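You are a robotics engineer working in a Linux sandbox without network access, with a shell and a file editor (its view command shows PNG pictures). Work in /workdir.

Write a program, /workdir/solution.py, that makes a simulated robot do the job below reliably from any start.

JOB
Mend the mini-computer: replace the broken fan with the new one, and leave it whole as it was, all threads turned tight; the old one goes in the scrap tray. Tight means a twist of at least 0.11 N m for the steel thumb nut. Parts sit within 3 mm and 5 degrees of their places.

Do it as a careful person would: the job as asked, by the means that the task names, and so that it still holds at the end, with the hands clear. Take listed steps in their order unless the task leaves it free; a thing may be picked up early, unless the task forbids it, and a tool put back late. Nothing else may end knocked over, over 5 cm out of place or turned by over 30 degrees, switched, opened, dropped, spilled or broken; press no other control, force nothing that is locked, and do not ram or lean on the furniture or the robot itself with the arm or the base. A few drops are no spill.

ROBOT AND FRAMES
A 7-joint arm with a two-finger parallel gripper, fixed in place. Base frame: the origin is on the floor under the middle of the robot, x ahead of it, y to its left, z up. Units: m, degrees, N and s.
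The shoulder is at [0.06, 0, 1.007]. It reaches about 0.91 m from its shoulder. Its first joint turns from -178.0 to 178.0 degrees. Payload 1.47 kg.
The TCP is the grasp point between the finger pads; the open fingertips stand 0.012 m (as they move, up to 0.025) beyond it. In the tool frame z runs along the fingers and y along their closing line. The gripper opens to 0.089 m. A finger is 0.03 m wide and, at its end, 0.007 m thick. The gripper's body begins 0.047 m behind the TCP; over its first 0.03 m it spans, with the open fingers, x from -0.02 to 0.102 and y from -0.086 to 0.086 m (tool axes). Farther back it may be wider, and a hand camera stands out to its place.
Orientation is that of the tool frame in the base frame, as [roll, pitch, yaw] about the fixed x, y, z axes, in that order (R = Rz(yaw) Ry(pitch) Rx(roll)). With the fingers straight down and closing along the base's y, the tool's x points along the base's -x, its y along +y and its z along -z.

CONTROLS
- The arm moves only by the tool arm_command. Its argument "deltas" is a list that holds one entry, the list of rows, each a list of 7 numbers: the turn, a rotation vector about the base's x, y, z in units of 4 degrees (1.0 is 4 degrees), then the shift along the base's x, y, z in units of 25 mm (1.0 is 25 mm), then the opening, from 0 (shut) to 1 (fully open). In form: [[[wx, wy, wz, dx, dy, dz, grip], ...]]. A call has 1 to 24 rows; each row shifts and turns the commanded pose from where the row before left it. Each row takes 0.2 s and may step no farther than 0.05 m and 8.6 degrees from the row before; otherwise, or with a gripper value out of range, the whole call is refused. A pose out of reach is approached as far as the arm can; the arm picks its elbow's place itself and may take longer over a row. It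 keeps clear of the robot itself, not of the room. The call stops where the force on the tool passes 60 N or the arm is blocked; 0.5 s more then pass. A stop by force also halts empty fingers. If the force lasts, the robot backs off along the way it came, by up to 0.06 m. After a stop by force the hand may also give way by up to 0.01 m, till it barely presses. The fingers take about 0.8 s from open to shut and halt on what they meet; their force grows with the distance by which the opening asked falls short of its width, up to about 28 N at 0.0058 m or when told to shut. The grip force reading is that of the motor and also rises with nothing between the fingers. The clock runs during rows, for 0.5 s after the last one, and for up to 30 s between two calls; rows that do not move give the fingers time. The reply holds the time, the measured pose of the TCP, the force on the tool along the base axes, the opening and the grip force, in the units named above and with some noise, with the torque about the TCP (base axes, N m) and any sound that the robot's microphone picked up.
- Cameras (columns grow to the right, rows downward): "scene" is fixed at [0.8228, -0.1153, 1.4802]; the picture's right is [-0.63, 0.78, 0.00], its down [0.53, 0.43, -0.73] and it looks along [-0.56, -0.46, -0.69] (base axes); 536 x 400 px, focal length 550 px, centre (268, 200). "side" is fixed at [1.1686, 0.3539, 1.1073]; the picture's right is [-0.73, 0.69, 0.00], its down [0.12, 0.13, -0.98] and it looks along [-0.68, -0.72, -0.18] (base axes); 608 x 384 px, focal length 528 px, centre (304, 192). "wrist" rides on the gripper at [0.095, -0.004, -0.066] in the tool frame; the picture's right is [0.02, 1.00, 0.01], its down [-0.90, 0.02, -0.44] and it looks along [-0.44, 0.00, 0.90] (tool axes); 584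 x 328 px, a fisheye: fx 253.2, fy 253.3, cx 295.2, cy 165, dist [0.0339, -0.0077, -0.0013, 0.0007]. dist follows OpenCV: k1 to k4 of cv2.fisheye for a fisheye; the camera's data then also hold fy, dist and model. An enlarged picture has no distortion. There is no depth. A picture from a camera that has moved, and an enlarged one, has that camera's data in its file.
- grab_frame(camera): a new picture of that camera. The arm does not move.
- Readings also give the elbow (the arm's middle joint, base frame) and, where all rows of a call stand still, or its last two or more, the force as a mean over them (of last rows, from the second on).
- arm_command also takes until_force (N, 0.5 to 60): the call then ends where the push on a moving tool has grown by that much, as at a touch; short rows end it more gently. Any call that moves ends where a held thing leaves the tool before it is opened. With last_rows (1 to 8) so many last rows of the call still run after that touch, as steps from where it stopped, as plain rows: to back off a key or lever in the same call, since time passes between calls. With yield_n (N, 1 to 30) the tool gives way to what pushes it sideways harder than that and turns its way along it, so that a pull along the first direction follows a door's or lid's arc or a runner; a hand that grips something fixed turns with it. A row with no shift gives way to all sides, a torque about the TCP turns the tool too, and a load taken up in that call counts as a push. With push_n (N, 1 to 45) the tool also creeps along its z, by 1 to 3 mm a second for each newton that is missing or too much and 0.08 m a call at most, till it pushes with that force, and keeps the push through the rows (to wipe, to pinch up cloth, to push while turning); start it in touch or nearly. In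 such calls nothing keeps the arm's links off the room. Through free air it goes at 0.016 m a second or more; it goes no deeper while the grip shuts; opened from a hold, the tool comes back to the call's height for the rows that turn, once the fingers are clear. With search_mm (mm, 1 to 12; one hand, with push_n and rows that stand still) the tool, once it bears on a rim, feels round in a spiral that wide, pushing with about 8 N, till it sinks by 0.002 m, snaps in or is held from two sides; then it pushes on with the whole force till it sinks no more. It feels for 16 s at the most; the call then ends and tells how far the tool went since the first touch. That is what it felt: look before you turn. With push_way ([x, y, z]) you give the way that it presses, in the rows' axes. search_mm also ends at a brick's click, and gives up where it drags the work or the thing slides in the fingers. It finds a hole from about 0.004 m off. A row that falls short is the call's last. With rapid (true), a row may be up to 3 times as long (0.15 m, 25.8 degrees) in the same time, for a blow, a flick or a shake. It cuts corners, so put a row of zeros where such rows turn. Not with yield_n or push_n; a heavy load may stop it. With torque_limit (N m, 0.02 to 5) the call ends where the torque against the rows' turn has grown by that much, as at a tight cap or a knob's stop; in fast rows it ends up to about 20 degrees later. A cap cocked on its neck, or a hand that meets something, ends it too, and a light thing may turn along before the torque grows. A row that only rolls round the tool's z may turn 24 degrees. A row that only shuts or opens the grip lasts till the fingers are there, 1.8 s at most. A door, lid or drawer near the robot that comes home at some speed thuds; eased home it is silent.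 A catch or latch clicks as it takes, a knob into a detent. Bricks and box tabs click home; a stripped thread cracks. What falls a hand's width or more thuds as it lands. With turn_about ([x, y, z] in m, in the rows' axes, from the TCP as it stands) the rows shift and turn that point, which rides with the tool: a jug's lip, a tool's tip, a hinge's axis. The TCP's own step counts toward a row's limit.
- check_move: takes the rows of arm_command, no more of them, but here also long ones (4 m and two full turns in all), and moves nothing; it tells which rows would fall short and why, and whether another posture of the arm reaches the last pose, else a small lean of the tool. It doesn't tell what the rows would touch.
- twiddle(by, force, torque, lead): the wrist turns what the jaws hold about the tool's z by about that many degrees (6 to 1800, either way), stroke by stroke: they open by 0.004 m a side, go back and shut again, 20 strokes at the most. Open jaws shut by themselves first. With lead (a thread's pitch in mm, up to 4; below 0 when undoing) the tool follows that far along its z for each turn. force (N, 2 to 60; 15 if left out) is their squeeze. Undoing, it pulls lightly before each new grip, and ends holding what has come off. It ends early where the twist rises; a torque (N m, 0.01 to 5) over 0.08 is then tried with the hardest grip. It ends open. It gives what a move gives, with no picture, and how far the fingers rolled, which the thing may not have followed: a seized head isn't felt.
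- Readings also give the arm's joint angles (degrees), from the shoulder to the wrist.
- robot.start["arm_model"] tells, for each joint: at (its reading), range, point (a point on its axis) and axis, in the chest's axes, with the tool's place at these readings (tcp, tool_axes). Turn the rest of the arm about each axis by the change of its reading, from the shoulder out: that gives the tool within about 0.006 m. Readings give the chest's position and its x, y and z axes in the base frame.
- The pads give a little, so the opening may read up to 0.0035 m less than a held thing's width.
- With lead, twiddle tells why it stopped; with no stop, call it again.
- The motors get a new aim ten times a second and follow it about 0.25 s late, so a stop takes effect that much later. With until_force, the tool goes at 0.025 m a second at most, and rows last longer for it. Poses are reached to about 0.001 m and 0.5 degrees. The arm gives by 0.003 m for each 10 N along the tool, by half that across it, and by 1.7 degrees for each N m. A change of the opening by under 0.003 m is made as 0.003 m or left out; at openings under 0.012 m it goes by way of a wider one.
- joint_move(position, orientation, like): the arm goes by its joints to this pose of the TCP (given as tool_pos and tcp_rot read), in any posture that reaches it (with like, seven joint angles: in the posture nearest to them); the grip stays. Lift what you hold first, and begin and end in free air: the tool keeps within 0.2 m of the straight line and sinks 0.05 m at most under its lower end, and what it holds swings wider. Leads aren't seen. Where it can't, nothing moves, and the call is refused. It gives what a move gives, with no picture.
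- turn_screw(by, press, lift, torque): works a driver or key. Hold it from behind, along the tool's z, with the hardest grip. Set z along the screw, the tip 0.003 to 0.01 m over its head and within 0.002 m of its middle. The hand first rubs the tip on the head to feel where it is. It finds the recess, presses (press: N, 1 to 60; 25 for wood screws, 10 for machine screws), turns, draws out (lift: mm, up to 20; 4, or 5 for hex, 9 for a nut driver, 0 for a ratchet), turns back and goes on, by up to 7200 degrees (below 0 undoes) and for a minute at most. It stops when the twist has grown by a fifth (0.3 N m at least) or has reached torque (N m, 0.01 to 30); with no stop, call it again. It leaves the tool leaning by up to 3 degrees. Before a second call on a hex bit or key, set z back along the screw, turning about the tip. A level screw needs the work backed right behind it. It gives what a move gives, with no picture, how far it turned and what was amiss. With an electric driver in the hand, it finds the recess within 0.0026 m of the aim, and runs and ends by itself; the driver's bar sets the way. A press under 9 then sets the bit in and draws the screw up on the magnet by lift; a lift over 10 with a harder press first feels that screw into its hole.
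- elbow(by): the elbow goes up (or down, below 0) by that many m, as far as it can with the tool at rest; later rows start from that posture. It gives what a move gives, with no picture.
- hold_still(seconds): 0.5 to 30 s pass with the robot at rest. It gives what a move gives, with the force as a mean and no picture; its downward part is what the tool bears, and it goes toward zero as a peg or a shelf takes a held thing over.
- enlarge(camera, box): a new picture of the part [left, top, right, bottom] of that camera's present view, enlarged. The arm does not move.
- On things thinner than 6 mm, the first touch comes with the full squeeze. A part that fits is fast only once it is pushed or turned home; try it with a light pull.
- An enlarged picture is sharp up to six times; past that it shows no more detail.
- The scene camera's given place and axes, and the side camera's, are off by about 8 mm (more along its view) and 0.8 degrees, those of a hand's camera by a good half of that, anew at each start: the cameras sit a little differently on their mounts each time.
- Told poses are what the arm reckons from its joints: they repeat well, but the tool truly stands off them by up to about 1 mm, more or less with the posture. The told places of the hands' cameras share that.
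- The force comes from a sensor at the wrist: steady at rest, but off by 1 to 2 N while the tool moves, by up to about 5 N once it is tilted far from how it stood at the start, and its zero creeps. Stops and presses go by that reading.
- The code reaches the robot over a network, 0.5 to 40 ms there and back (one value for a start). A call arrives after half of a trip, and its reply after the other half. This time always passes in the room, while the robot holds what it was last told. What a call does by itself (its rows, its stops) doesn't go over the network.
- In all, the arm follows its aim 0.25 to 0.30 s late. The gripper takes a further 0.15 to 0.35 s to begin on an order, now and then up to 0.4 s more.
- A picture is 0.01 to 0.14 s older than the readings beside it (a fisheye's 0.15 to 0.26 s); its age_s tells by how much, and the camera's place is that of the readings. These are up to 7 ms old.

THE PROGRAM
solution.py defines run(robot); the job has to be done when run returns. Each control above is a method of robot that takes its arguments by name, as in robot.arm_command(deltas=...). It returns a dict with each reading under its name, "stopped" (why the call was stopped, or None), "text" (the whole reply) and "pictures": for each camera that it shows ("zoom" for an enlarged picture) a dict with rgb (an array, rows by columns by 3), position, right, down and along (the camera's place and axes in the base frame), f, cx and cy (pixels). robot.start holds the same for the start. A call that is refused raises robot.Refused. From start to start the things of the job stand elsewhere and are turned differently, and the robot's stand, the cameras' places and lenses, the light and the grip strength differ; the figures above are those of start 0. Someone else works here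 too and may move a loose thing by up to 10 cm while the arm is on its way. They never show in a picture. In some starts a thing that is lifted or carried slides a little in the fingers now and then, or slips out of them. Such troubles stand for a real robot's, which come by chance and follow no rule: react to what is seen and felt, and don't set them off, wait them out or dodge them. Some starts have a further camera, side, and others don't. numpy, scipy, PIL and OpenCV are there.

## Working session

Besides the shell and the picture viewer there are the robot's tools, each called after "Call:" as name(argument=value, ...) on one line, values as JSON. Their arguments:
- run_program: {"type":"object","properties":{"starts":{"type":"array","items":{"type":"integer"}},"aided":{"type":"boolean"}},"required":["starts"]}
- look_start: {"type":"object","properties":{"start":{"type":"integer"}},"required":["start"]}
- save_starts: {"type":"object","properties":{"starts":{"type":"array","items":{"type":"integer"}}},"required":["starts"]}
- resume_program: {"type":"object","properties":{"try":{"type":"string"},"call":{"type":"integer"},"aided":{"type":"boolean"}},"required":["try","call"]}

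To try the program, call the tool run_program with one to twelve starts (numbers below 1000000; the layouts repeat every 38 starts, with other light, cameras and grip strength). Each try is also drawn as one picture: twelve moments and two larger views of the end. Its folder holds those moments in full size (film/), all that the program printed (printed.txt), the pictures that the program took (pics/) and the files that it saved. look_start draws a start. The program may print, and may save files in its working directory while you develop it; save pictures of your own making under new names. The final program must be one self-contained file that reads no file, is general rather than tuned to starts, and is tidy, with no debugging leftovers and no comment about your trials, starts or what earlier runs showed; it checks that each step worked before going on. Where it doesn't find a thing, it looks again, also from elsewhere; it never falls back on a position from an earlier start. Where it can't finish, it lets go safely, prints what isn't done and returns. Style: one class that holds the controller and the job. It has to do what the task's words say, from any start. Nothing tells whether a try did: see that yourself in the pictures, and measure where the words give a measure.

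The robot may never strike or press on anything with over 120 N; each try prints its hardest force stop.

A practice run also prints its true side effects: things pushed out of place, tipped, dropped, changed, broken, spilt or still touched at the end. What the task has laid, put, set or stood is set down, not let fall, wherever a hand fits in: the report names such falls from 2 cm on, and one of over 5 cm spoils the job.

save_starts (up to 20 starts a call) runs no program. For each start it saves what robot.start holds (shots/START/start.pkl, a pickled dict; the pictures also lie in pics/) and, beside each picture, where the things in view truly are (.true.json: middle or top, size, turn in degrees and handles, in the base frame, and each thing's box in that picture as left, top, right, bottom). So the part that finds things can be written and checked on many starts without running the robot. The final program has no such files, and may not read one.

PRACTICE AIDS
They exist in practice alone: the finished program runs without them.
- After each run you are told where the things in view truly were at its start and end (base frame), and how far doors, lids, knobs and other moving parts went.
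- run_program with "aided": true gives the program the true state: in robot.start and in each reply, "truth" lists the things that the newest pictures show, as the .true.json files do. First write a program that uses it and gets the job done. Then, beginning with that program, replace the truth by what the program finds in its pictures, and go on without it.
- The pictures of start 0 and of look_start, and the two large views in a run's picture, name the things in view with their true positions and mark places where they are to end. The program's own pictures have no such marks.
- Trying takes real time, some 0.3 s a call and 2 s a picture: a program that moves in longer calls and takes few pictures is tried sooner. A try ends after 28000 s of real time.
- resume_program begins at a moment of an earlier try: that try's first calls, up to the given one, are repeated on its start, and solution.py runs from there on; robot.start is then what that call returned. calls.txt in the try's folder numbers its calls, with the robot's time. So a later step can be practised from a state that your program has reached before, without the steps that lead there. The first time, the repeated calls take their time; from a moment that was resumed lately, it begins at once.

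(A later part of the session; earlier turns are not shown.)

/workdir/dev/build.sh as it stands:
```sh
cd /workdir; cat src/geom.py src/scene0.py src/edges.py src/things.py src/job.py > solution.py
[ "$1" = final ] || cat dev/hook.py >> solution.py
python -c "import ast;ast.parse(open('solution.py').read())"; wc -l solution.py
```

```bash
cd /workdir && cat src/geom.py src/scene0.py src/things.py
```

```text
"""Replaces the fan of a mini-computer: nuts, cover, clamp and fan come off and go back on."""
from functools import lru_cache
from itertools import product
from types import SimpleNamespace

import cv2
import numpy as np
from scipy import ndimage
from scipy.spatial.transform import Rotation

FULL_OPENING = 0.089
UP = np.array([0.0, 0.0, 1.0])


# ---------------------------------------------------------------- poses (4 x 4 matrices)

def pose(position=(0, 0, 0), yaw=0.0):
    T = np.eye(4)
    T[:3, :3] = Rotation.from_euler("z", yaw, degrees=True).as_matrix()
    T[:3, 3] = position
    return T


def twist(vector):
    """The pose for a shift (m) and a rotation vector (rad)."""
    T = np.eye(4)
    T[:3, :3] = cv2.Rodrigues(np.array(vector[3:6], float))[0]
    T[:3, 3] = vector[:3]
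    return T


def turned(axis, degrees):
    return twist([0, 0, 0, *(np.radians(degrees) * np.asarray(axis, float))])


def hand_pose(position, yaw, lean=0.0):
    """Fingers down, the camera's side towards yaw; lean swings the fingertips that way too."""
    return pose(position, yaw) @ turned((0, -1, 0), lean) @ np.diag([1.0, -1.0, -1.0, 1.0])


def shifted(T, shift):
    T = T.copy()
    T[:3, 3] += shift
    return T


def at_height(T, z):
    return shifted(T, UP * (z - T[2, 3]))


def apply(T, points):
    return np.asarray(points, float) @ T[:3, :3].T + T[:3, 3]


def inverse(T):
    return np.linalg.inv(T)


def yaw_of(T):
    return np.degrees(np.arctan2(T[1, 0], T[0, 0]))


def tilt_of(T):
    return np.degrees(np.arccos(np.clip(T[2, 2], -1, 1)))


def rotation_between(A, B):
    """The rotation vector (degrees, base axes) that turns pose A into pose B."""
    return Rotation.from_matrix(B[:3, :3] @ A[:3, :3].T).as_rotvec(degrees=True)


def wrap(angle, period=360.0):
    return (angle + period / 2) % period - period / 2


def beyond(values, limit):
    return values * (np.abs(values) > limit)


def heading(yaw):
    return np.array([np.cos(np.radians(yaw)), np.sin(np.radians(yaw)), 0.0])


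def box_corners(half_x, half_y, heights):
    return np.array([[i * half_x, j * half_y, z] for z in heights
                     for i, j in ((1, 1), (-1, 1), (-1, -1), (1, -1))])


def tip_length(opening):
    """How far the fingertips stand beyond the TCP: they swing on 55 mm links."""
    across = 0.0355 - (FULL_OPENING - opening) / 2
    return np.sqrt(0.055 ** 2 - across ** 2) - 0.030


# ---------------------------------------------------------------- cameras

def make_view(picture, correction=np.eye(4), blocks=()):
    """A picture with its camera's corrected pose, and the boxes that stand in its way."""
    told = pose(picture["position"])
    axes = np.array([picture["right"], picture["down"], picture["along"]], float).T
    told[:3, :3] = Rotation.from_matrix(axes).as_matrix()
    return SimpleNamespace(
        rgb=np.ascontiguousarray(picture["rgb"], np.uint8), smooth={},
        T=told @ correction, blocks=list(blocks),
        f=np.array([picture["f"], picture.get("fy", picture["f"])], float),
        centre=np.array([picture["cx"], picture["cy"]], float) - 0.5,
        dist=picture["dist"] if picture.get("model") == "fisheye" else None)


def project(view, points, T=None):
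    T = view.T if T is None else T
    q = (np.asarray(points, float) - T[:3, 3]) @ T[:3, :3]
    if view.dist is None:
        return q[..., :2] / np.maximum(q[..., 2:], 1e-4) * view.f + view.centre
    radius = np.maximum(np.linalg.norm(q[..., :2], axis=-1, keepdims=True), 1e-9)
    angle = np.arctan2(radius, q[..., 2:])
    bent = angle * np.polyval([*view.dist[::-1], 1.0], angle ** 2)
    return q[..., :2] / radius * bent * view.f + view.centre


def on_plane(view, pixel, z):
    """Where the ray through a pixel of an undistorted picture meets the height z."""
    ray = view.T[:3, :3] @ np.append((np.asarray(pixel) - view.centre) / view.f, 1.0)
    return view.T[:3, 3] + ray * (z - view.T[2, 3]) / ray[2]


# ---------------------------------------------------------------- colours

def chroma(rgb):
    """Two colour coordinates that light and shade leave alone: green over red, blue over green."""
    log = np.log(rgb.astype(np.float32) + 8.0)
    return np.stack([log[..., 1] - log[..., 0], log[..., 2] - log[..., 1]], axis=-1)


def largest(mask):
    count, labels, stats, _ = cv2.connectedComponentsWithStats(mask.astype(np.uint8))
    return labels == 1 + np.argmax(stats[1:, 4]) if count > 1 else mask > 0


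def mat_colour(rgb):
    """The colour of the green work mat: that of the largest green patch."""
    rgb = cv2.GaussianBlur(rgb, (0, 0), 1.5)
    c = chroma(rgb)
    green = (c[..., 0] > 0.14) & (c[..., 1] < 0.12) & (c[..., 0] - c[..., 1] > 0.2)
    patch = largest(ndimage.binary_opening(green, iterations=3))
    return np.median(rgb[patch], axis=0) if patch.sum() > 500 else None


def mat_mask(rgb, colour):
    own = chroma(colour)
    return np.linalg.norm(chroma(rgb) - own, axis=-1) < 0.45 * np.linalg.norm(own)


def spottiness(rgb):
    """How much each pixel looks like the middle of a spot some five pixels wide."""
    odd = np.abs(np.log((rgb + 8) / (ndimage.median_filter(rgb, (11, 11, 1)) + 8))).max(axis=2)
    odd = cv2.GaussianBlur(np.minimum(odd, 0.4), (0, 0), 1.3)
    steps = [np.rint(5 * heading(yaw)[:2]).astype(int) for yaw in np.arange(0, 180, 22.5)]
    return odd - np.max([np.roll(odd, step, (0, 1)) + np.roll(odd, -step, (0, 1))
                         for step in steps], axis=0) / 2


def dark_spot(view):
    """The pixel in the middle of the biggest dark thing on the mat."""
    colour = mat_colour(view.rgb)
    if colour is None:
        return None
    rgb = cv2.GaussianBlur(view.rgb, (0, 0), 1.0)
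    mat = mat_mask(rgb, colour)
    outline = cv2.findNonZero(largest(ndimage.binary_opening(mat, iterations=2)).astype(np.uint8))
    inside = cv2.fillConvexPoly(np.zeros(mat.shape, np.uint8), cv2.convexHull(outline), 1) > 0
    dark = inside & ~mat & (rgb.max(axis=2) < 0.95 * colour.max())
    dark = ndimage.binary_fill_holes(ndimage.binary_opening(dark, iterations=2))
    depth = ndimage.distance_transform_edt(dark)
    return np.unravel_index(np.argmax(depth), depth.shape)[::-1] if depth.max() > 10 else None


# ---------------------------------------------------------------- the things of the job
# Sizes are given in mm for a computer of standard size; s and h scale them in plan and in
# height. A thing's frame lies in the middle of its underside, with x along its length.

CASE, COVER, FAN, CLAMP, TRAY = np.array([[90, 75], [90, 75], [30, 30], [56, 8], [62, 62]])
RIM, PLATE, FAN_SEAT, FAN_HEIGHT, STUD_TIP, NUT_HEIGHT = 55, 3, 22, 15, 63.3, 19
STUDS = np.array([[74, 59], [-74, -59]])
UPRIGHT, LYING, UPSIDE_DOWN = 0, 90, 180


def sized(s, h):
    return np.diag([s / 1000, s / 1000, h / 1000, 1.0])


def make_thing(name, s, h, edges, face, half, top, period, raised=(), cell=1.0, grip=(0, 0)):
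    """grip: how wide the thing is between the fingers, and how high their tips then stand."""
    mm = np.array([s, s, h]) / 1000
    shape = np.vstack(edges)
    shape[:, POINT] *= mm
    shape[:, ROUNDING] /= 1000
    raised = [sized(s, h) @ box for box in raised]
    body = sized(s, h) @ block((0, 0, face / 2), (*half, face / 2))
    return SimpleNamespace(
        name=name, shape=shape, face=face * mm[2], half=np.array(half) * mm[0], top=top * mm[2],
        period=period, has_front=period == 180, raised=raised, blocks=raised + [body], hollow=[], screens=[], drums=[], cell=cell / 1000,
        width=grip[0] * mm[0], tips=grip[1] * mm[2], sure=SURE, clarity=0.9, levels=[0], T=None)


def make_cover(s, h, slots=True):
    edges = [rectangle((0, 0), COVER, 2, 5, PLATE, ANY, FAR),
             rectangle((0, 0), COVER, 2, 10, PLATE, BRIGHT, NEAR)]
    if slots:
        edges += [rectangle((6.4 * i, 29.75 * j), (1.45, 12.75), 1, 8, PLATE, DARK)
                  for i in range(-8, 9) for j in (1, -1)]
    return make_thing("cover", s, h, edges, PLATE, COVER, 24, 180, [block((0, 0, 13), (29, 6, 12))],
                      cell=1.2 if slots else 2.5, grip=(10, 6.5))


def make_case(s, h):
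    edges = [rectangle((0, 0), CASE - 1.2, 4, 4, RIM - 1.2, WARM, FAR, 1.2),
             inside_out(rectangle((0, 0), CASE - 1.8, 4, 6, RIM - 1.2, ANY, FAR, 1.2))]
    edges += [hexagon(stud, 5, RIM - 0.3, BRIGHT) for stud in STUDS]
    studs = [block((x, y, RIM), (2, 2, STUD_TIP - RIM)) for x, y in STUDS]
    case = make_thing("case", s, h, edges, RIM - 1.0, CASE, STUD_TIP, 180, studs, cell=1.2)
    case.hollow = case.raised + [sized(s, h) @ box for box in walls(CASE, RIM)]
    case.screens, case.sure = [sized(s, h) @ box for box in walls(CASE, RIM - 3)], 0.5
    return case


def make_fan(name, s, h, label):
    edges = [rectangle((0, 0), FAN, 4, 3, FAN_HEIGHT, ANY, FAR),
             rectangle((0, 0), FAN, 4, 3, FAN_HEIGHT, BRIGHT, NEAR),
             circle((0, 0), 28.3, 48, FAN_HEIGHT, DARK),
             circle((0, 0), 9, 48, FAN_HEIGHT - 0.4, label)]
    edges += [circle(corner[:2], 2.15, 8, FAN_HEIGHT, DARK) for corner in box_corners(25, 25, [0])]
    return make_thing(name, s, h, edges, FAN_HEIGHT, FAN, FAN_HEIGHT, 90, grip=(60, 3.5))


def make_clamp(s, h):
    edges = [rectangle((0, 0), CLAMP, 1, 2, PLATE, BLUE, FAR),
             rectangle((0, 0), CLAMP, 1, 2, 0, BLUE, NEAR)]
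    edges += [inside_out(circle((x, 0), 3.1, 20, PLATE, *how))
              for x in (48, -48) for how in ((ANY, FAR), (BRIGHT, NEAR))]
    clamp = make_thing("clamp", s, h, edges, PLATE, CLAMP, 15.5, 180,
                       [block((0, 0, 9), (14, 6, 6.5))], grip=(12, 5))
    clamp.posts = [sized(s, h) @ block((x, 0, 0), (5, 5, 7)) for x in (48, -48)]
    return clamp


def make_nut(s, h):
    """A knurled head on a collar. It mirrors what is round it, so all of its outline is used."""
    edges = [circle((0, 0), 7.65, 66, NUT_HEIGHT, ANY), circle((0, 0), 8.4, 40, 7.9, ANY),
             circle((0, 0), 6.15, 40, 0, ANY),
             flanks(8.5, np.linspace(8.5, 17.5, 8)), flanks(6.2, np.linspace(0.7, 6, 5))]
    nut = make_thing("nut", s, h, edges, NUT_HEIGHT, (9, 9), NUT_HEIGHT, 0, cell=0.6, grip=(16.7, 0))
    nut.drums = [sized(s, h) @ box for box in drum(8.3, 7.9, NUT_HEIGHT - 0.7) + drum(6.1, 0, 7.9)]
    set_posture(nut, UPRIGHT)
    return nut


def set_posture(nut, posture):
    """Tips the nut's model within its level frame; a lying nut has its top towards x."""
    middle = nut.width / 2 if posture == LYING else nut.top / 2
    nut.axis = pose((0, 0, middle)) @ turned((0, 1, 0), posture) @ pose((0, 0, -nut.top / 2))
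    nut.posture, nut.has_front, nut.period = posture, posture == LYING, 90 * (posture == LYING)
    nut.tips = 0.0065 if posture == UPRIGHT else 0.002


def make_stud(s, h):
    """The tip of a stud, in the frame of a nut that is screwed home on it."""
    tip = STUD_TIP - RIM - PLATE
    return make_thing("stud", s, h, [circle((0, 0), 1.3, 32, tip, ANY)], tip, (2, 2), tip, 0,
                      cell=0.25)


def make_tray(s):
    edges = [rectangle((0, 0), TRAY, 12, 3, 23, WARM, FAR, 1.0),
             rectangle((0, 0), TRAY, 12, 3, 1, WARM, NEAR, 1.0)]
    tray = make_thing("scrap tray", s, 1, edges, 23, TRAY, 28, 90, cell=2.0)
    tray.hollow = [sized(s, 1) @ box for box in walls(TRAY, 24)]
    tray.screens = [sized(s, 1) @ box for box in walls(TRAY - 2, 20)]
    return tray


def around(thing, T, margin):
    return apply(T, box_corners(*(thing.half + margin), [0, thing.face]))


def measure(view, thing):
    """Renews a resting thing's pose from a view; tells whether it was found near the old one."""
    if thing.drums:
        return measure_nut(view, thing)
    step = np.degrees(1.5 * thing.cell / np.hypot(*thing.half))
    guess = search(view, thing, thing.T, thing.half[0], np.arange(-6, 7) * step)[0]
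    options = [(1.0, fit([view], thing, thing.T, RESTING)), (0.94, fit([view], thing, guess.T, RESTING))]
    if thing.width:
        options.append((0.8, fit([view], thing, guess.T, ASKEW, (0.006, 0.004, *REACHES))))
    result = max(options, key=lambda option: option[0] * option[1].found)[1]
    if result.quality >= thing.sure:
        thing.T = result.T
    return result.quality >= thing.sure


def measure_nut(view, nut):
    """The same for a nut, which may have fallen over."""
    options = [(nut.sure, nut.posture, nut.T)]
    for posture, turns in ((UPRIGHT, [0]), (LYING, range(0, 360, 10)), (UPSIDE_DOWN, [0])):
        set_posture(nut, posture)
        guess = search(view, nut, nut.T, 0.018, turns)[0]
        result = fit([view], nut, guess.T, RESTING * [1, 1, 0, 0, 0, posture == LYING], scale=0.01)
        options.append((result.quality - 0.08 * (posture != UPRIGHT), posture, result.T))
    merit, posture, nut.T = max(options, key=lambda option: option[0])
    set_posture(nut, posture)
    return merit > nut.sure


def fit_cover(views, T, scale, mount=None):
    """Fits the cover at the height of T, its size too: first by its outline, then by its slots."""
    change = np.eye(4)
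    for slots, reaches in ((False, (0.012, 0.008, 0.004, 0.002)), (True, (0.0015, 0.001, 0.0006))):
        result = fit(views, make_cover(scale, 1, slots), T, RESTING * [2, 2, 0, 0, 0, 1],
                     reaches[0 if mount is not None else -2:], 0.05, mount)
        T, scale, change = result.T, scale * result.scale, change @ result.mount
        for view in views:
            view.T = view.T @ result.mount
    return SimpleNamespace(T=T, scale=scale, mount=change, quality=result.quality)
```

```bash
cd /workdir && cat src/edges.py dev/hook.py
```

```text
# ---------------------------------------------------------------- edge models
# A shape has a row for each sample of its edges: point, outward normal, tangent, cue, side and
# rounding. The cue tells how the inside differs from the outside. With side NEAR or FAR the
# sample counts only where the wall under it is turned towards the camera, or away from it.

ANY, BRIGHT, DARK, BLUE, WARM = range(5)
CUES = np.array([[0, 0, 0], [-1, -1, -1], [1, 1, 1], [0, 3, -3], [-3, 3, 0]], np.float32) / 3
NEAR, FAR = 1, -1
POINT, NORMAL, TANGENT, CUE, SIDE, ROUNDING = slice(0, 3), slice(3, 6), slice(6, 9), 9, 10, 11

RESTING = np.array([0.005, 0.005, 0.0005, 0, 0, 5])         # how far a pose may be off, for fit()
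ASKEW = np.array([0.005, 0.005, 0.005, 5, 5, 5])
GRIPPED = np.array([0.004, 0.0005, 0.002, 0.3, 3, 0.5])
MOUNT = np.array([0.005, 0.005, 0.005, 0.5, 0.5, 0.5])
REACHES = (0.003, 0.0015, 0.0008, 0.0006)
SURE = 0.6                  # the share of a thing's edges that has to be found


def edge(points, normals, z, cue, side=0, rounding=0.0):
    shape = np.zeros((len(points), 12))
    shape[:, :2], shape[:, 2], shape[:, 3:5], shape[:, CUE:] = points, z, normals, (cue, side, rounding)
    shape[:, TANGENT] = np.cross(UP, shape[:, NORMAL])
    return shape


def inside_out(shape):
    return shape * np.repeat([1, -1, -1, 1], 3)


def moved(shape, T):
    return np.hstack([apply(T, shape[:, POINT]), shape[:, NORMAL] @ T[:3, :3].T,
                      shape[:, TANGENT] @ T[:3, :3].T, shape[:, CUE:]])


def circle(centre, radius, count, *how):
    angles = (np.arange(count) + 0.5) * 2 * np.pi / count
    normals = np.column_stack([np.cos(angles), np.sin(angles)])
    return edge(np.asarray(centre) + radius * normals, normals, *how)


def rectangle(centre, half, corner, step, *how):
    """The four sides of a rectangle, short of its corners."""
    sides = []
    for normal in np.array([[1.0, 0], [0, 1], [-1, 0], [0, -1]]):
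        along = np.abs(normal[::-1])
        length = 2 * (along @ half - corner)
        count = max(1, round(length / step))
        spread = ((np.arange(count) + 0.5) / count - 0.5) * length
        points = centre + normal * half + spread[:, None] * along
        sides.append(edge(points, np.tile(normal, (count, 1)), *how))
    return np.vstack(sides)


def hexagon(centre, apothem, *how):
    normals = np.repeat([heading(yaw)[:2] for yaw in range(0, 360, 60)], 5, axis=0)
    along = normals[:, ::-1] * [1, -1] * np.tile(np.linspace(-0.35, 0.35, 5), 6)[:, None]
    return edge(centre + apothem * (normals + along), normals, *how)


def flanks(radius, heights):
    """The outline of an upright drum's wall, for an eye that lies along x."""
    normals = np.repeat([heading(84)[:2], heading(-84)[:2]], len(heights), axis=0)
    shape = edge(radius * normals, normals, np.tile(heights, 2), ANY)
    shape[:, TANGENT] = UP
    return shape


def block(centre, half):
    """A box, as the map from the cube of side two."""
    return pose(centre) @ np.diag([*half, 1.0])


def hand_blocks(opening):
    """The fingers, their links and the gripper's body, in the tool frame."""
    tip = tip_length(opening)
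    blocks = [block((0, 0, -0.09), (0.02, opening / 2 + 0.042, 0.043))]
    for side in (1, -1):
        for thickness, back in ((0.008, 0.0), (0.014, 0.015), (0.026, 0.032)):
            centre = (0, side * (opening + thickness) / 2, (tip - back - 0.05) / 2)
            blocks.append(block(centre, (0.016, thickness / 2, (tip - back + 0.05) / 2)))
    return blocks


def walls(half, height):
    """The four walls of an open box."""
    return [block((*(side * half), height / 2), (*(np.abs(side[::-1]) * half + 1), height / 2))
            for side in np.array([[1, 0], [0, 1], [-1, 0], [0, -1]])]


def drum(radius, low, high):
    """Six boxes that fill a drum."""
    box = block((0, 0, (low + high) / 2), (*radius * heading(15)[:2], (high - low) / 2))
    return [pose(yaw=yaw) @ box for yaw in range(0, 180, 30)]


def hand_hull(opening, load=()):
    """Points all over the hand and the boxes of its load, in the tool frame."""
    boxes = [*hand_blocks(opening), block((0.065, 0, -0.07), (0.042, 0.028, 0.023)),
             block((0, 0, -0.2), (0.046, 0.046, 0.123)), *load]
    cube = np.mgrid[-1:1:9j, -1:1:9j, -1:1:2j].reshape(3, -1).T
    return np.vstack([apply(box, cube) for box in boxes])


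def hidden(eye, points, blocks):
    """Which of the points lie behind one of the boxes."""
    result = np.zeros(len(points), bool)
    for box in blocks:
        to_cube = inverse(box)
        start = apply(to_cube, eye)
        way = apply(to_cube, points) - start + 1e-12
        a, b = (-1 - start) / way, (1 - start) / way
        enter, leave = np.minimum(a, b).max(axis=1), np.maximum(a, b).min(axis=1)
        result |= (enter < leave) & (enter > 0) & (enter < 0.995)
    return result


def colours_at(view, pixels, blur):
    blur = round(max(blur, 0.8), 1)
    if blur not in view.smooth:
        view.smooth[blur] = cv2.GaussianBlur(view.rgb.astype(np.float32), (0, 0), blur)
    return cv2.remap(view.smooth[blur], pixels.astype(np.float32), None, cv2.INTER_LINEAR,
                     borderMode=cv2.BORDER_REPLICATE)


def in_picture(view, pixels):
    return np.all((pixels > 3) & (pixels < np.array(view.rgb.shape[1::-1]) - 4), axis=-1)


def shows(view, grid):
    """Which points of a grid the view has in sight."""
    behind = hidden(view.T[:3, 3], grid.reshape(-1, 3), view.blocks).reshape(grid.shape[:2])
    return in_picture(view, project(view, grid)) & ~behind


def in_sight(view, thing, T, camera):
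    """The edge samples of a thing at pose T that the view can show."""
    shape, own, eye = thing.shape, thing.raised, camera[:3, 3]
    if thing.drums:
        x, y, _ = apply(inverse(T @ thing.axis), eye)
        shape = moved(shape, thing.axis @ pose(yaw=np.degrees(np.arctan2(y, x))))
        own = [thing.axis @ box for box in thing.drums]
    points = apply(T, shape[:, POINT])
    facing = np.sum(shape[:, NORMAL] @ T[:3, :3].T * (eye - points), axis=1)
    keep = (shape[:, SIDE] * facing >= 0) & in_picture(view, project(view, points, camera))
    return shape[keep & ~hidden(eye, points, view.blocks + [T @ box for box in own])]


def find_edges(view, shape, T, camera, reach):
    """Looks along each sample's normal, as far as reach (m), for the edge in the picture."""
    points = apply(T, shape[:, POINT])
    pixels = project(view, points, camera)
    outward, along = (project(view, apply(T, shape[:, POINT] + 1e-4 * shape[:, way]), camera)
                      - pixels for way in (NORMAL, TANGENT))
    across = along[:, ::-1] * [1, -1] / (np.linalg.norm(along, axis=1, keepdims=True) + 1e-12)
    across *= np.sign(np.sum(across * outward, axis=1, keepdims=True))
    per_metre = view.f[0] / ((points - camera[:3, 3]) @ camera[:3, 2])
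    limit = max(2.0, reach * np.median(per_metre))
    steps = np.arange(-np.ceil(limit) - 2, np.ceil(limit) + 3)
    rounded = shape[:, ROUNDING] * per_metre
    line = pixels[:, None] + (rounded[:, None] + steps)[..., None] * across[:, None]
    profile = colours_at(view, line, 0.00015 * np.median(per_metre))
    slope = np.linalg.norm(profile[:, 2:] - profile[:, :-2], axis=2)
    change = np.log((profile[:, 4:] + 8) / (profile[:, :-4] + 8))
    cue = shape[:, CUE].astype(int)
    contrast = np.where((cue == ANY)[:, None], np.abs(change).max(axis=2),
                        np.einsum("nkc,nc->nk", change, CUES[cue]))
    before, peak, after = slope[:, :-2], slope[:, 1:-1], slope[:, 2:]
    merit = np.sqrt(np.clip(contrast - 0.04, 0, 0.4)) * np.exp(-(steps[2:-2] / limit) ** 2)
    merit *= (peak > before) & (peak >= after)
    best = np.arange(len(shape)), merit.argmax(axis=1)
    bend = np.minimum(before[best] - 2 * peak[best] + after[best], -1e-6)
    offset = steps[2:-2][best[1]] + np.clip(0.5 * (before[best] - after[best]) / bend, -0.5, 0.5)
    found = merit[best] > 0
    return SimpleNamespace(shape=shape[found], across=across[found], limit=limit,
                           pixels=(pixels + offset[:, None] * across)[found],
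                           close=np.maximum(0.9, 0.0003 * per_metre + rounded / 4)[found])


def fit(views, thing, T, doubt, reaches=REACHES, scale=0.0, mount=None):
    """Lays a thing's edges on those in the pictures, starting from pose T.

    doubt tells how far T may be off along and about the thing's axes (m, degrees); scale and
    mount tell the same of its size and of the camera's pose. Zero keeps a value as it is.
    The quality is the share of the edges in sight that were found where they belong.
    """
    units = np.array([1, 1, 1, *np.radians([1, 1, 1])])
    spread = np.array([*(doubt * units), scale, *(np.zeros(6) if mount is None else mount * units)])
    free = np.flatnonzero(spread)
    values = np.zeros(len(free))

    def unpack(values):
        x = np.zeros(13)
        x[free] = values * spread[free]
        return T @ twist(x[:6]), 1 + x[6], twist(x[7:])

    def placed(values):
        where, size, change = unpack(values)
        return where @ np.diag([size, size, 1, 1]), change

    def misses(values, marks):
        where, change = placed(values)
        return np.concatenate([np.sum(m.across * (
            project(view, apply(where, m.shape[:, POINT]), view.T @ change) - m.pixels), axis=1)
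            for view, m in marks])

    for reach in reaches:
        where, change = placed(values)
        sights = [(view, in_sight(view, thing, where, view.T @ change)) for view in views]
        marks = [(view, find_edges(view, shape, where, view.T @ change, reach))
                 for view, shape in sights if len(shape)]
        sizes, found = [len(m.shape) for _, m in marks], 0
        if sum(sizes) < 12:
            break
        limit = np.repeat([m.limit for _, m in marks], sizes)
        trust = np.repeat([60 / max(size, 50) for size in sizes], sizes)
        for share in (0.6, 0.3, 0.2):
            miss = misses(values, marks)
            slopes = np.column_stack([(misses(values + 1e-3 * step, marks) - miss) / 1e-3
                                      for step in np.eye(len(free))])
            weighted = slopes.T * trust / (1 + (miss / (share * limit)) ** 2)
            values = values - np.linalg.solve(weighted @ slopes + np.eye(len(free)),
                                              weighted @ miss + values)
        close = np.concatenate([m.close for _, m in marks])
        found = np.sum(np.abs(misses(values, marks)) < close)
    sought = max(sum(len(shape) for _, shape in sights), 0.25 * len(thing.shape))
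    where, size, change = unpack(values)
    return SimpleNamespace(T=where, scale=size, mount=change, found=found, quality=found / sought)


def plan_grid(centre, count, cell):
    """Level points around a centre; the first index runs along x, the second along y."""
    x, y = np.mgrid[-count:count + 1, -count:count + 1] * cell
    return np.stack([x, y, 0 * x], axis=-1) + centre


def template(view, thing, T):
    """A thing's edges as they appear on the level of its top face: places and directions."""
    if thing.drums:
        shape = in_sight(SimpleNamespace(**{**vars(view), "blocks": []}), thing, T, view.T)
    else:
        shape = thing.shape[np.abs(thing.shape[:, 2] - thing.face) < 0.001]
        shape = shape[shape[:, SIDE] != NEAR]
    shape = moved(shape[np.linspace(0, len(shape) - 1, min(len(shape), 150)).astype(int)], T)
    centre = T[:3, 3] + UP * thing.face - view.T[:3, 3]
    rays = shape[:, POINT] - view.T[:3, 3]
    along = shape[:, TANGENT] - rays * shape[:, TANGENT][:, 2:] / rays[:, 2:]
    return (rays * centre[2] / rays[:, 2:] - centre)[:, :2], along, shape[:, CUE].astype(int)


def search(view, thing, T, radius, turns, scales=(1.0,), keep=1):
    """The level poses within radius of T at which the picture best shows the thing."""
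    choices = [(yaw_of(T) + turn, scale) for turn in turns for scale in scales]
    templates = [template(view, thing, pose(T[:3, 3], yaw) @ np.diag([scale, scale, 1, 1]))
                 for yaw, scale in choices]
    centre = T[:3, 3] + UP * thing.face
    pixel = np.linalg.norm(centre - view.T[:3, 3]) / view.f[0]
    cell = max(thing.cell, 0.7 * pixel)
    inner = int(radius / cell) + 1
    rim = int(max(np.abs(places).max(initial=0) for places, _, _ in templates) / cell) + 2
    grid = plan_grid(centre, inner + rim, cell)
    pixels = project(view, grid)
    plan = np.log(colours_at(view, pixels, 0.5 * cell / pixel) + 8)
    gx, gy = (g * in_picture(view, pixels)[..., None] for g in np.gradient(plan, axis=(0, 1)))

    @lru_cache(maxsize=None)
    def response(cue, sector):
        c, s = heading(sector * 22.5)[:2].astype(np.float32)
        across, along = gx * c + gy * s, gy * c - gx * s
        if cue == ANY:
            value = np.abs(across).max(axis=2) - np.abs(along).max(axis=2)
        else:
            value = across @ CUES[cue] - np.abs(along @ CUES[cue])
        value = np.clip((value - 0.01) / 0.05, 0, 1)
        return 0.3 * value + 0.7 * cv2.dilate(value, np.ones((3, 3), np.uint8))

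    size = 2 * inner + 1
    best, which = np.zeros((size, size), np.float32), np.zeros((size, size), int)
    for index, (places, along, cues) in enumerate(templates):
        sectors = np.rint(np.degrees(np.arctan2(-along[:, 0], along[:, 1])) / 22.5) % 16
        total = np.zeros_like(best)
        for (i, j), cue, sector in zip(np.rint(places / cell).astype(int) + rim, cues, sectors):
            total += response(cue, sector)[i:i + size, j:j + size]
        total /= max(1, len(cues))
        which[total > best] = index
        best = np.maximum(best, total)
    results = []
    for _ in range(keep):
        i, j = np.unravel_index(best.argmax(), best.shape)
        yaw, scale = choices[which[i, j]]
        results.append(SimpleNamespace(T=pose(grid[i + rim, j + rim] - UP * thing.face, yaw),
                                       scale=scale, score=best[i, j]))
        best[max(0, i - rim):i + rim, max(0, j - rim):j + rim] = 0
    return results


# ======== DEV HOOK ========
import pickle, traceback, time, sys
np.set_printoptions(precision=2,suppress=True,linewidth=250)
_L=open('log.txt','w'); _D=dict(depth=0,job=None,n=0,truth={},fits=[],views=[])
def _vec(T): return np.r_[T[:3,3]*1000,Rotation.from_matrix(T[:3,:3]).as_rotvec(degrees=True)]
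def _p(T): return '(%.1f %.1f %.1f y%.1f t%.1f)'%(*T[:3,3]*1000,yaw_of(T),min(tilt_of(T),180-tilt_of(T)))
def _log(*a):
    j=_D['job']; print('%6.1f'%(j.now['t'] if j else 0),' '*_D['depth'],*a,file=_L,flush=True)
def _s(a):
    if hasattr(a,'name'): return a.name
    if hasattr(a,'rgb'): return 'view%s'%getattr(a,'n','')
    if isinstance(a,np.ndarray) and a.shape==(4,4): return _p(a)
    if isinstance(a,float): return '%.4f'%a
    if isinstance(a,(list,tuple)): return '['+' '.join(map(_s,a))+']'
    return str(a)
def _wrap(name,after=None,before=True):
    f=getattr(FanJob,name,None)
    if f is None: return
    def g(self,*a,**k):
        _D['job']=self
        if before: _log(name,*map(_s,a),k or '')
        _D['depth']+=1
        try: r=f(self,*a,**k)
        except Exception as e:
            if not getattr(e,'seen',0): _log('!!!',name,repr(e)); e.seen=1
            raise
        finally: _D['depth']-=1
        if after: _log('=',name,*([] if before else map(_s,a)),'->',_s(r),after(self,*a))
        return r
    g.__name__=name; setattr(FanJob,name,g)
_st=lambda j,*a:'tool %s F%s Tq%s w%.1f ff%.0f'%(_p(j.tool),j.force,j.now['torque'],j.now['grip_width']*1000,j.now['finger_force'])
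for _n in 'survey find locate pick put_aside remove_nut start_nut tighten learn_seat scrap install check_seat recover find_tray centre_on release tip_up let_go seize unscrew'.split(): _wrap(_n)
for _n in 'find_computer calibrate feel_height parking_place'.split(): _wrap(_n,lambda j,*a:'corr %s'%_vec(j.correction),False)
for _n in 'lower_onto wind holds_fast close_on press_home feel_in turn_hard lift in_place in_tray'.split(): _wrap(_n,_st,False)
_wrap('settle',lambda j,T,*a:'err %s F%s'%(np.r_[(j.tool-T)[:3,3]*1000,rotation_between(T,j.tool)],j.force),False)
_wrap('check_hold',lambda j,*a:'in_hand %s'%_vec(np.diag([1.,-1,-1,1])@j.in_hand),False)
_wrap('take_up',lambda j,*a:'in_hand %s'%_vec(np.diag([1.,-1,-1,1])@j.in_hand),False)
_wrap('make_computer',lambda j,*a:'mm %s table %.4f'%((j.mm*1e5),j.table),False)
_look=FanJob.look
def _look2(self,*a):
    v=_look(self,*a); v.n=_D['call']; _D['views'].append(dict(n=v.n,T=v.T,tool=v.tool,w=self.now['grip_width'],truth=_D.get('last'))); return v
FanJob.look=_look2
_NAMES={'cover':'vented cover','case':'mini computer','clamp':'blue fan clamp','nut':'steel thumb nut'}
_fit=fit
def fit(views,thing,T,doubt,*a,**k):
    r=_fit(views,thing,T,doubt,*a,**k); tr=''
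    c=[t for t in _D.get('last') or [] if t['name']==_NAMES.get(thing.name,thing.name) and 'centre' in t]
    if c:
        t=min(c,key=lambda t:np.linalg.norm(np.array(t['centre'])-r.T[:3,3]))
        tr='TRUE d%s dyaw %.1f tilt %s'%(((np.r_[t['centre'][:2],t['foot_top_z'][0]]-r.T[:3,3])*1000).round(1),wrap(t['yaw']-yaw_of(r.T),thing.period or 360),t.get('tilt'))
    _log('fit',thing.name,[getattr(v,'n',0) for v in views],'q%.2f n%d'%(r.quality,r.found),_p(r.T),'d',_vec(inverse(T)@r.T),tr)
    _D['fits'].append(dict(name=thing.name,views=[(v.n,v.T,list(v.blocks)) for v in views],T0=T,T=r.T,q=r.quality,doubt=doubt,mm=getattr(_D['job'],'mm',None),by=sys._getframe(1).f_code.co_name))
    return r
_search=search
def search(view,thing,T,*a,**k):
    t=time.process_time(); r=_search(view,thing,T,*a,**k); t=time.process_time()-t
    if t>0.3 or r[0].score<0.6 or thing.name=='stud': _log('search',thing.name,view.n,['%.2f %s'%(g.score,_p(g.T)) for g in r],'from',_p(T),'%.1fs'%t)
    return r
class _R:
    def __init__(s,r): s.r=r; s.start=r.start; s.Refused=r.Refused; _D['call']=0
    def __getattr__(s,n):
        def f(**k):
            rep=getattr(s.r,n)(**k); _D['call']+=1
            if rep.get('pictures'): _D['last']=rep.get('truth')
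            if rep.get('heard') or (rep.get('stopped') and 'changed by as much' not in rep['stopped']): _log('##',_D['call'],n,rep.get('heard'),rep.get('stopped'),rep.get('tool_pos'),rep.get('contact_force'),rep.get('grip_width'))
            if 'out of reach' in rep['text']: _log('## REACH',_D['call'],rep.get('tool_pos'),rep.get('tcp_rot'),rep.get('joint angles'),[l for l in rep['text'].split('\n') if 'reach' in l])
            if _D.get('verbose') and 'tool_pos' in rep: _log('   .',_D['call'],rep['tool_pos'],rep.get('mean force',rep['contact_force']),rep['torque'],rep['grip_width'])
            return rep
        return f
_press=FanJob.press_home
def _press2(self,*a):
    _D['verbose']=1
    try: return _press(self,*a)
    finally: _D['verbose']=0
FanJob.press_home=_press2
_print=print
def print(*a,**k):
    if 'file' in k: return _print(*a,**k)
    _log('PRINT',*a); _print(*a)
def run(robot):
    j=FanJob(_R(robot)); _D['job']=j
    try: j.work()
    except Exception: _log(traceback.format_exc()); _print(traceback.format_exc()[-600:])
    pickle.dump(dict(fits=_D['fits'],views=_D['views'],mat=getattr(j,'mat',None),unknown=getattr(j,'unknown',None),plan0=None if j.plan is None else j.plan[0,0]),open('dev.pkl','wb'))
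    _print('t',j.now['t'],'calls',_D['call'])
```

```bash
cd /workdir && sh dev/build.sh && python dev/lint.py
```

```text
1648 solution.py
no such attr set()
long lines [198, 497, 547, 587, 1006, 1094, 1108, 1147, 1419, 1447]
```

Call:
run_program(starts=[5,16,31,3], aided=true)

```text
start 5: the program ran to its end; ended at 1260 s after 832 calls; force stops 0; side effects: none; picture: runs/027_start5/film.png
truly, at the start (base frame, m): new fan middle [0.17, -0.387, 0.705], turned 138.0 degrees; vented cover middle [0.254, -0.532, 0.765], turned 169.0 degrees; steel thumb nut middle [0.327, -0.493, 0.766], turned 169.0 degrees; steel thumb nut middle [0.18, -0.57, 0.766], turned 169.0 degrees; scrap top [0.013, -0.479, 0.701], turned -86.0 degrees; mini computer middle [0.254, -0.532, 0.729], turned 169.0 degrees; scrap tray middle [0.013, -0.479, 0.709], turned -86.0 degrees; leaflet middle [0.246, -0.764, 0.821], turned 173.0 degrees
truly, at the end (base frame, m): new fan middle [0.272, -0.534, 0.727], turned 169.0 degrees; vented cover middle [0.253, -0.531, 0.765], turned 169.0 degrees; steel thumb nut middle [0.326, -0.492, 0.766], turned -11.0 degrees; steel thumb nut middle [0.18, -0.568, 0.766], turned 37.0 degrees; broken fan middle [0.012, -0.478, 0.709], turned 94.0 degrees; scrap top [0.013, -0.479, 0.701], turned -86.0 degrees; mini computer middle [0.253, -0.53, 0.729], turned 169.0 degrees; leaflet middle [0.246, -0.764, 0.821], turned 173.0 degrees; scrap tray middle [0.013, -0.479, 0.709], turned -86.0 degrees
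Done.
t 1259.8 calls 832

start 16: the program ran to its end; ended at 1083 s after 677 calls; force stops 3, the hardest at 80 N; side effects: mc clamp was dropped, not set down; picture: runs/027_start16/film.png
truly, at the start (base frame, m): new fan middle [0.388, -0.509, 0.7], turned 107.0 degrees; vented cover middle [0.4, -0.62, 0.755], turned -172.0 degrees; steel thumb nut middle [0.457, -0.56, 0.756], turned -172.0 degrees; steel thumb nut middle [0.343, -0.681, 0.757], turned 4.0 degrees; scrap top [0.22, -0.662, 0.697], turned -139.0 degrees; black plug middle [-0.057, -0.465, 0.699], turned -92.0 degrees; white plug middle [-0.084, -0.539, 0.698], turned -141.0 degrees; scrap tray middle [0.22, -0.662, 0.705], turned -139.0 degrees; mini computer middle [0.4, -0.62, 0.722], turned -172.0 degrees
truly, at the end (base frame, m): new fan middle [0.426, -0.638, 0.72], turned -170.0 degrees; vented cover middle [0.56, -0.541, 0.704], turned 99.0 degrees; blue fan clamp middle [0.399, -0.589, 0.709], turned -169.0 degrees; steel thumb nut middle [0.297, -0.508, 0.702], turned -1.0 degrees; steel thumb nut middle [0.225, -0.516, 0.702], turned -38.0 degrees; broken fan middle [0.222, -0.662, 0.704], turned 132.0 degrees; scrap top [0.22, -0.662, 0.697], turned -139.0 degrees; mini computer middle [0.407, -0.641, 0.722], turned -170.0 degrees; scrap tray middle [0.22, -0.662, 0.705], turned -139.0 degrees; leaflet middle [0.308, -0.91, 0.816], turned 165.0 degrees
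Disturbed: the clamp is stuck
Disturbed: stopped in row 1: the force on the tool passed its limit at 60 N (the readings are from after the stop); the commanded pose is now the measured one
Disturbed: something is in the way to the clamp
Disturbed: stopped in row 2: the force on the tool passed its limit at 80 N (the readings are from after the stop); the commanded pose is now the measured one
Disturbed: stopped in row 2: the force on the tool passed its limit at 77 N (the readings are from after the stop); the commanded pose is now the measured one
Not done: fitting the clamp, and all that comes after it.
t 1083.2 calls 677

start 31: the program ran to its end; ended at 1903 s after 1227 calls; force stops 0; side effects: none; picture: runs/027_start31/film.png
truly, at the start (base frame, m): new fan middle [0.293, -0.521, 0.67], turned 1.0 degrees; vented cover middle [0.239, -0.682, 0.73], turned -166.0 degrees; steel thumb nut middle [0.293, -0.611, 0.731], turned -56.0 degrees; steel thumb nut middle [0.186, -0.753, 0.731], turned -14.0 degrees; scrap top [0.017, -0.67, 0.666], turned -140.0 degrees; mini computer middle [0.239, -0.682, 0.694], turned -166.0 degrees; scrap tray middle [0.017, -0.67, 0.674], turned -140.0 degrees; black plug middle [-0.207, -0.464, 0.668], turned -94.0 degrees
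truly, at the end (base frame, m): new fan middle [0.259, -0.688, 0.691], turned 104.0 degrees; vented cover middle [0.439, -0.57, 0.674], turned 179.0 degrees; blue fan clamp middle [0.103, -0.506, 0.67], turned -166.0 degrees; steel thumb nut middle [0.199, -0.547, 0.672], turned -7.0 degrees; steel thumb nut middle [0.127, -0.57, 0.672], turned -62.0 degrees; broken fan middle [0.015, -0.668, 0.673], turned 130.0 degrees; scrap top [0.017, -0.672, 0.666], turned -140.0 degrees; scrap tray middle [0.017, -0.672, 0.674], turned -140.0 degrees; mini computer middle [0.239, -0.692, 0.694], turned -166.0 degrees; white plug middle [-0.212, -0.606, 0.668], turned -110.0 degrees; leaflet middle [0.206, -0.934, 0.787], turned 161.0 degrees
Disturbed: the clamp doesn't go in
Disturbed: the clamp doesn't go in
Disturbed: the clamp doesn't go in
Disturbed: the clamp doesn't go in
Disturbed: the clamp doesn't go in
Not done: fitting the clamp, and all that comes after it.
t 1903.3 calls 1227

start 3: the program ran to its end; ended at 790 s after 548 calls; force stops 0; side effects: none; picture: runs/027_start3/film.png
truly, at the start (base frame, m): new fan middle [0.163, -0.367, 0.686], turned -69.0 degrees; vented cover middle [0.33, -0.533, 0.74], turned 169.0 degrees; steel thumb nut middle [0.413, -0.489, 0.741], turned 68.0 degrees; steel thumb nut middle [0.248, -0.577, 0.741], turned 84.0 degrees; scrap top [0.123, -0.492, 0.683], turned 161.0 degrees; mini computer middle [0.33, -0.533, 0.708], turned 169.0 degrees
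truly, at the end (base frame, m): new fan middle [0.351, -0.536, 0.705], turned -10.0 degrees; vented cover middle [0.539, -0.476, 0.69], turned 95.0 degrees; blue fan clamp middle [0.314, -0.67, 0.686], turned 170.0 degrees; steel thumb nut middle [0.394, -0.405, 0.687], turned 147.0 degrees; steel thumb nut middle [0.194, -0.645, 0.687], turned -177.0 degrees; broken fan middle [0.123, -0.489, 0.69], turned 71.0 degrees; scrap top [0.123, -0.492, 0.683], turned 161.0 degrees; leaflet middle [0.284, -0.819, 0.803], turned 164.0 degrees; mini computer middle [0.33, -0.532, 0.708], turned 170.0 degrees; scrap tray middle [0.123, -0.492, 0.692], turned 161.0 degrees
Disturbed: the clamp is no longer where it was
Disturbed: the fingers missed the clamp
Disturbed: something is in the way to the clamp
Disturbed: something is in the way to the clamp
Disturbed: something is in the way to the clamp
Not done: fitting the clamp, and all that comes after it.
t 789.5 calls 548
```

```bash
cd /workdir && cat dev/lg.sh; grep -n "install clamp" runs/027_start{16,31,3}/log.txt | head -20; awk '/install clamp/{c++} c>=1 && c<=1' runs/027_start16/log.txt | cut -c1-230 | head -90
```

```text
# lg.sh run start from to [exclude-regex]
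awk -v a=$3 -v b=$4 '$1>=a && $1<=b' /workdir/runs/$1_start$2/log.txt | grep -v -E "${5:-settle|= wind|holds_fast|close_on nut|locate |release}" | sed -E 's/ +/ /g; s/\[ /[/g; s/ \]/]/g; s/\) d \[[^]]*\]/)/; s/ corr .*//; s/ t0\.0//g; s/-> None //; s/ dyaw/ dy/; s/ tilt 0//; s/seen/s/; s/ ff28//' | cut -c1-170
runs/027_start16/log.txt:472: 916.6  install clamp 
runs/027_start16/log.txt:495: 956.4  install clamp 
runs/027_start16/log.txt:524:1009.9  install clamp 
runs/027_start16/log.txt:538:1035.3  install clamp 
runs/027_start16/log.txt:552:1057.8  install clamp 
runs/027_start31/log.txt:383: 764.8  install clamp 
runs/027_start31/log.txt:535: 980.8  install clamp 
runs/027_start31/log.txt:803:1207.1  install clamp 
runs/027_start31/log.txt:959:1432.6  install clamp 
runs/027_start31/log.txt:1175:1662.1  install clamp 
runs/027_start3/log.txt:367: 654.7  install clamp 
runs/027_start3/log.txt:385: 678.3  install clamp 
runs/027_start3/log.txt:404: 710.9  install clamp 
runs/027_start3/log.txt:418: 735.0  install clamp 
runs/027_start3/log.txt:432: 758.8  install clamp 
 916.6  install clamp 
 916.6    locate case 
 919.1     fit case [555] q0.72 n138 (400.5 -613.7 692.7 y7.8 t0.0) d [ 0.27  0.25  0.02  0.    0.   -0.03] TRUE d[-0.5 -0.3  0.3] dyaw 0.2 tilt 0
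 919.1     fit case [555] q0.72 n138 (400.5 -613.7 692.7 y7.8 t0.0) d [ 0.27  0.25  0.02  0.    0.   -0.03] TRUE d[-0.5 -0.3  0.3] dyaw 0.2 tilt 0
 919.1    locate clamp 
 923.0     search clamp 558 ['0.47 (78.5 -555.2 692.7 y-29.5 t0.0)'] from (127.5 -524.2 692.7 y-36.5 t0.0) 0.1s
 923.0     fit clamp [558] q0.00 n0 (127.5 -524.2 692.7 y-36.5 t0.0) d [ 0. -0.  0.  0.  0. -0.] TRUE d[-52.5 -30.8   0.3] dyaw 6.5 tilt 0
 923.0     fit clamp [558] q0.77 n63 (75.7 -554.6 693.1 y-30.3 t0.0) d [-2.65 -0.88  0.31  0.    0.   -0.84] TRUE d[-0.7 -0.4 -0.1] dyaw 0.3 tilt 0
 923.0     fit clamp [558] q0.94 n77 (72.6 -553.9 688.9 y-30.9 t6.6) d [-5.73 -1.77 -3.88 -5.96  2.77 -1.23] TRUE d[ 2.4 -1.1  4.1] dyaw 0.9 tilt 0
 923.0   = in_place clamp -> False tool (127.7 -524.9 770.1 y-36.5 t0.3) F[-0.19  0.4   0.25] Tq[-0.08, -0.05, 0.01] w88.8 ff0
 923.0   seize clamp (74.3 -551.3 718.9 y-30.6 t6.0) 
 930.5    = settle (74.3 -551.3 732.7 y-30.6 t6.0) -> None err [ 0.56  0.06  0.43  0.15 -0.11  0.07] F[-0.09  0.45  0.09]
 937.2    = settle (74.3 -551.3 718.9 y-30.6 t6.0) -> None err [ 0.26 -0.14  0.74  0.29 -0.07  0.07] F[-0.33  1.82  4.57]
 938.2    fit clamp [570] q0.78 n114 (73.9 -553.5 689.4 y-30.5 t6.6) d [ 0.83  0.9   0.73 -0.   -0.    0.35] TRUE d[ 1.1 -1.5  3.6] dyaw 0.5 tilt 0
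 938.2    fit clamp [570] q0.83 n136 (75.6 -554.1 691.9 y-30.4 t0.0) d [ 2.31 -0.04  3.01  0.    0.    0.52] TRUE d[-0.6 -0.9  1.1] dyaw 0.4 tilt 0
 938.2    fit clamp [570] q0.98 n161 (75.6 -554.1 692.1 y-30.4 t1.3) d [2.3  0.01 3.19 1.15 0.66 0.5 ] TRUE d[-0.6 -0.9  0.9] dyaw 0.4 tilt 0
 938.2    fit clamp [570] q0.98 n160 (73.1 -552.7 688.9 y-30.4 t1.3) d [-2.81 -0.06  0.    0.    0.    0.  ] TRUE d[ 1.9 -2.3  4.1] dyaw 0.4 tilt 0
 939.9    = close_on clamp -> None tool (74.7 -551.8 720.6 y-30.5 t6.1) F[0.01 2.22 6.47] Tq[-0.11, -0.2, 0.08] w10.7 ff28
 939.9    = take_up clamp -> None in_hand [ -1.1    0.   -31.69   7.25   1.05   0.05]
 945.2    release 0.6873 
 951.1    !!! lift InterruptedError('the clamp is stuck')
 951.1  PRINT Disturbed: the clamp is stuck
 951.1  recover 
```

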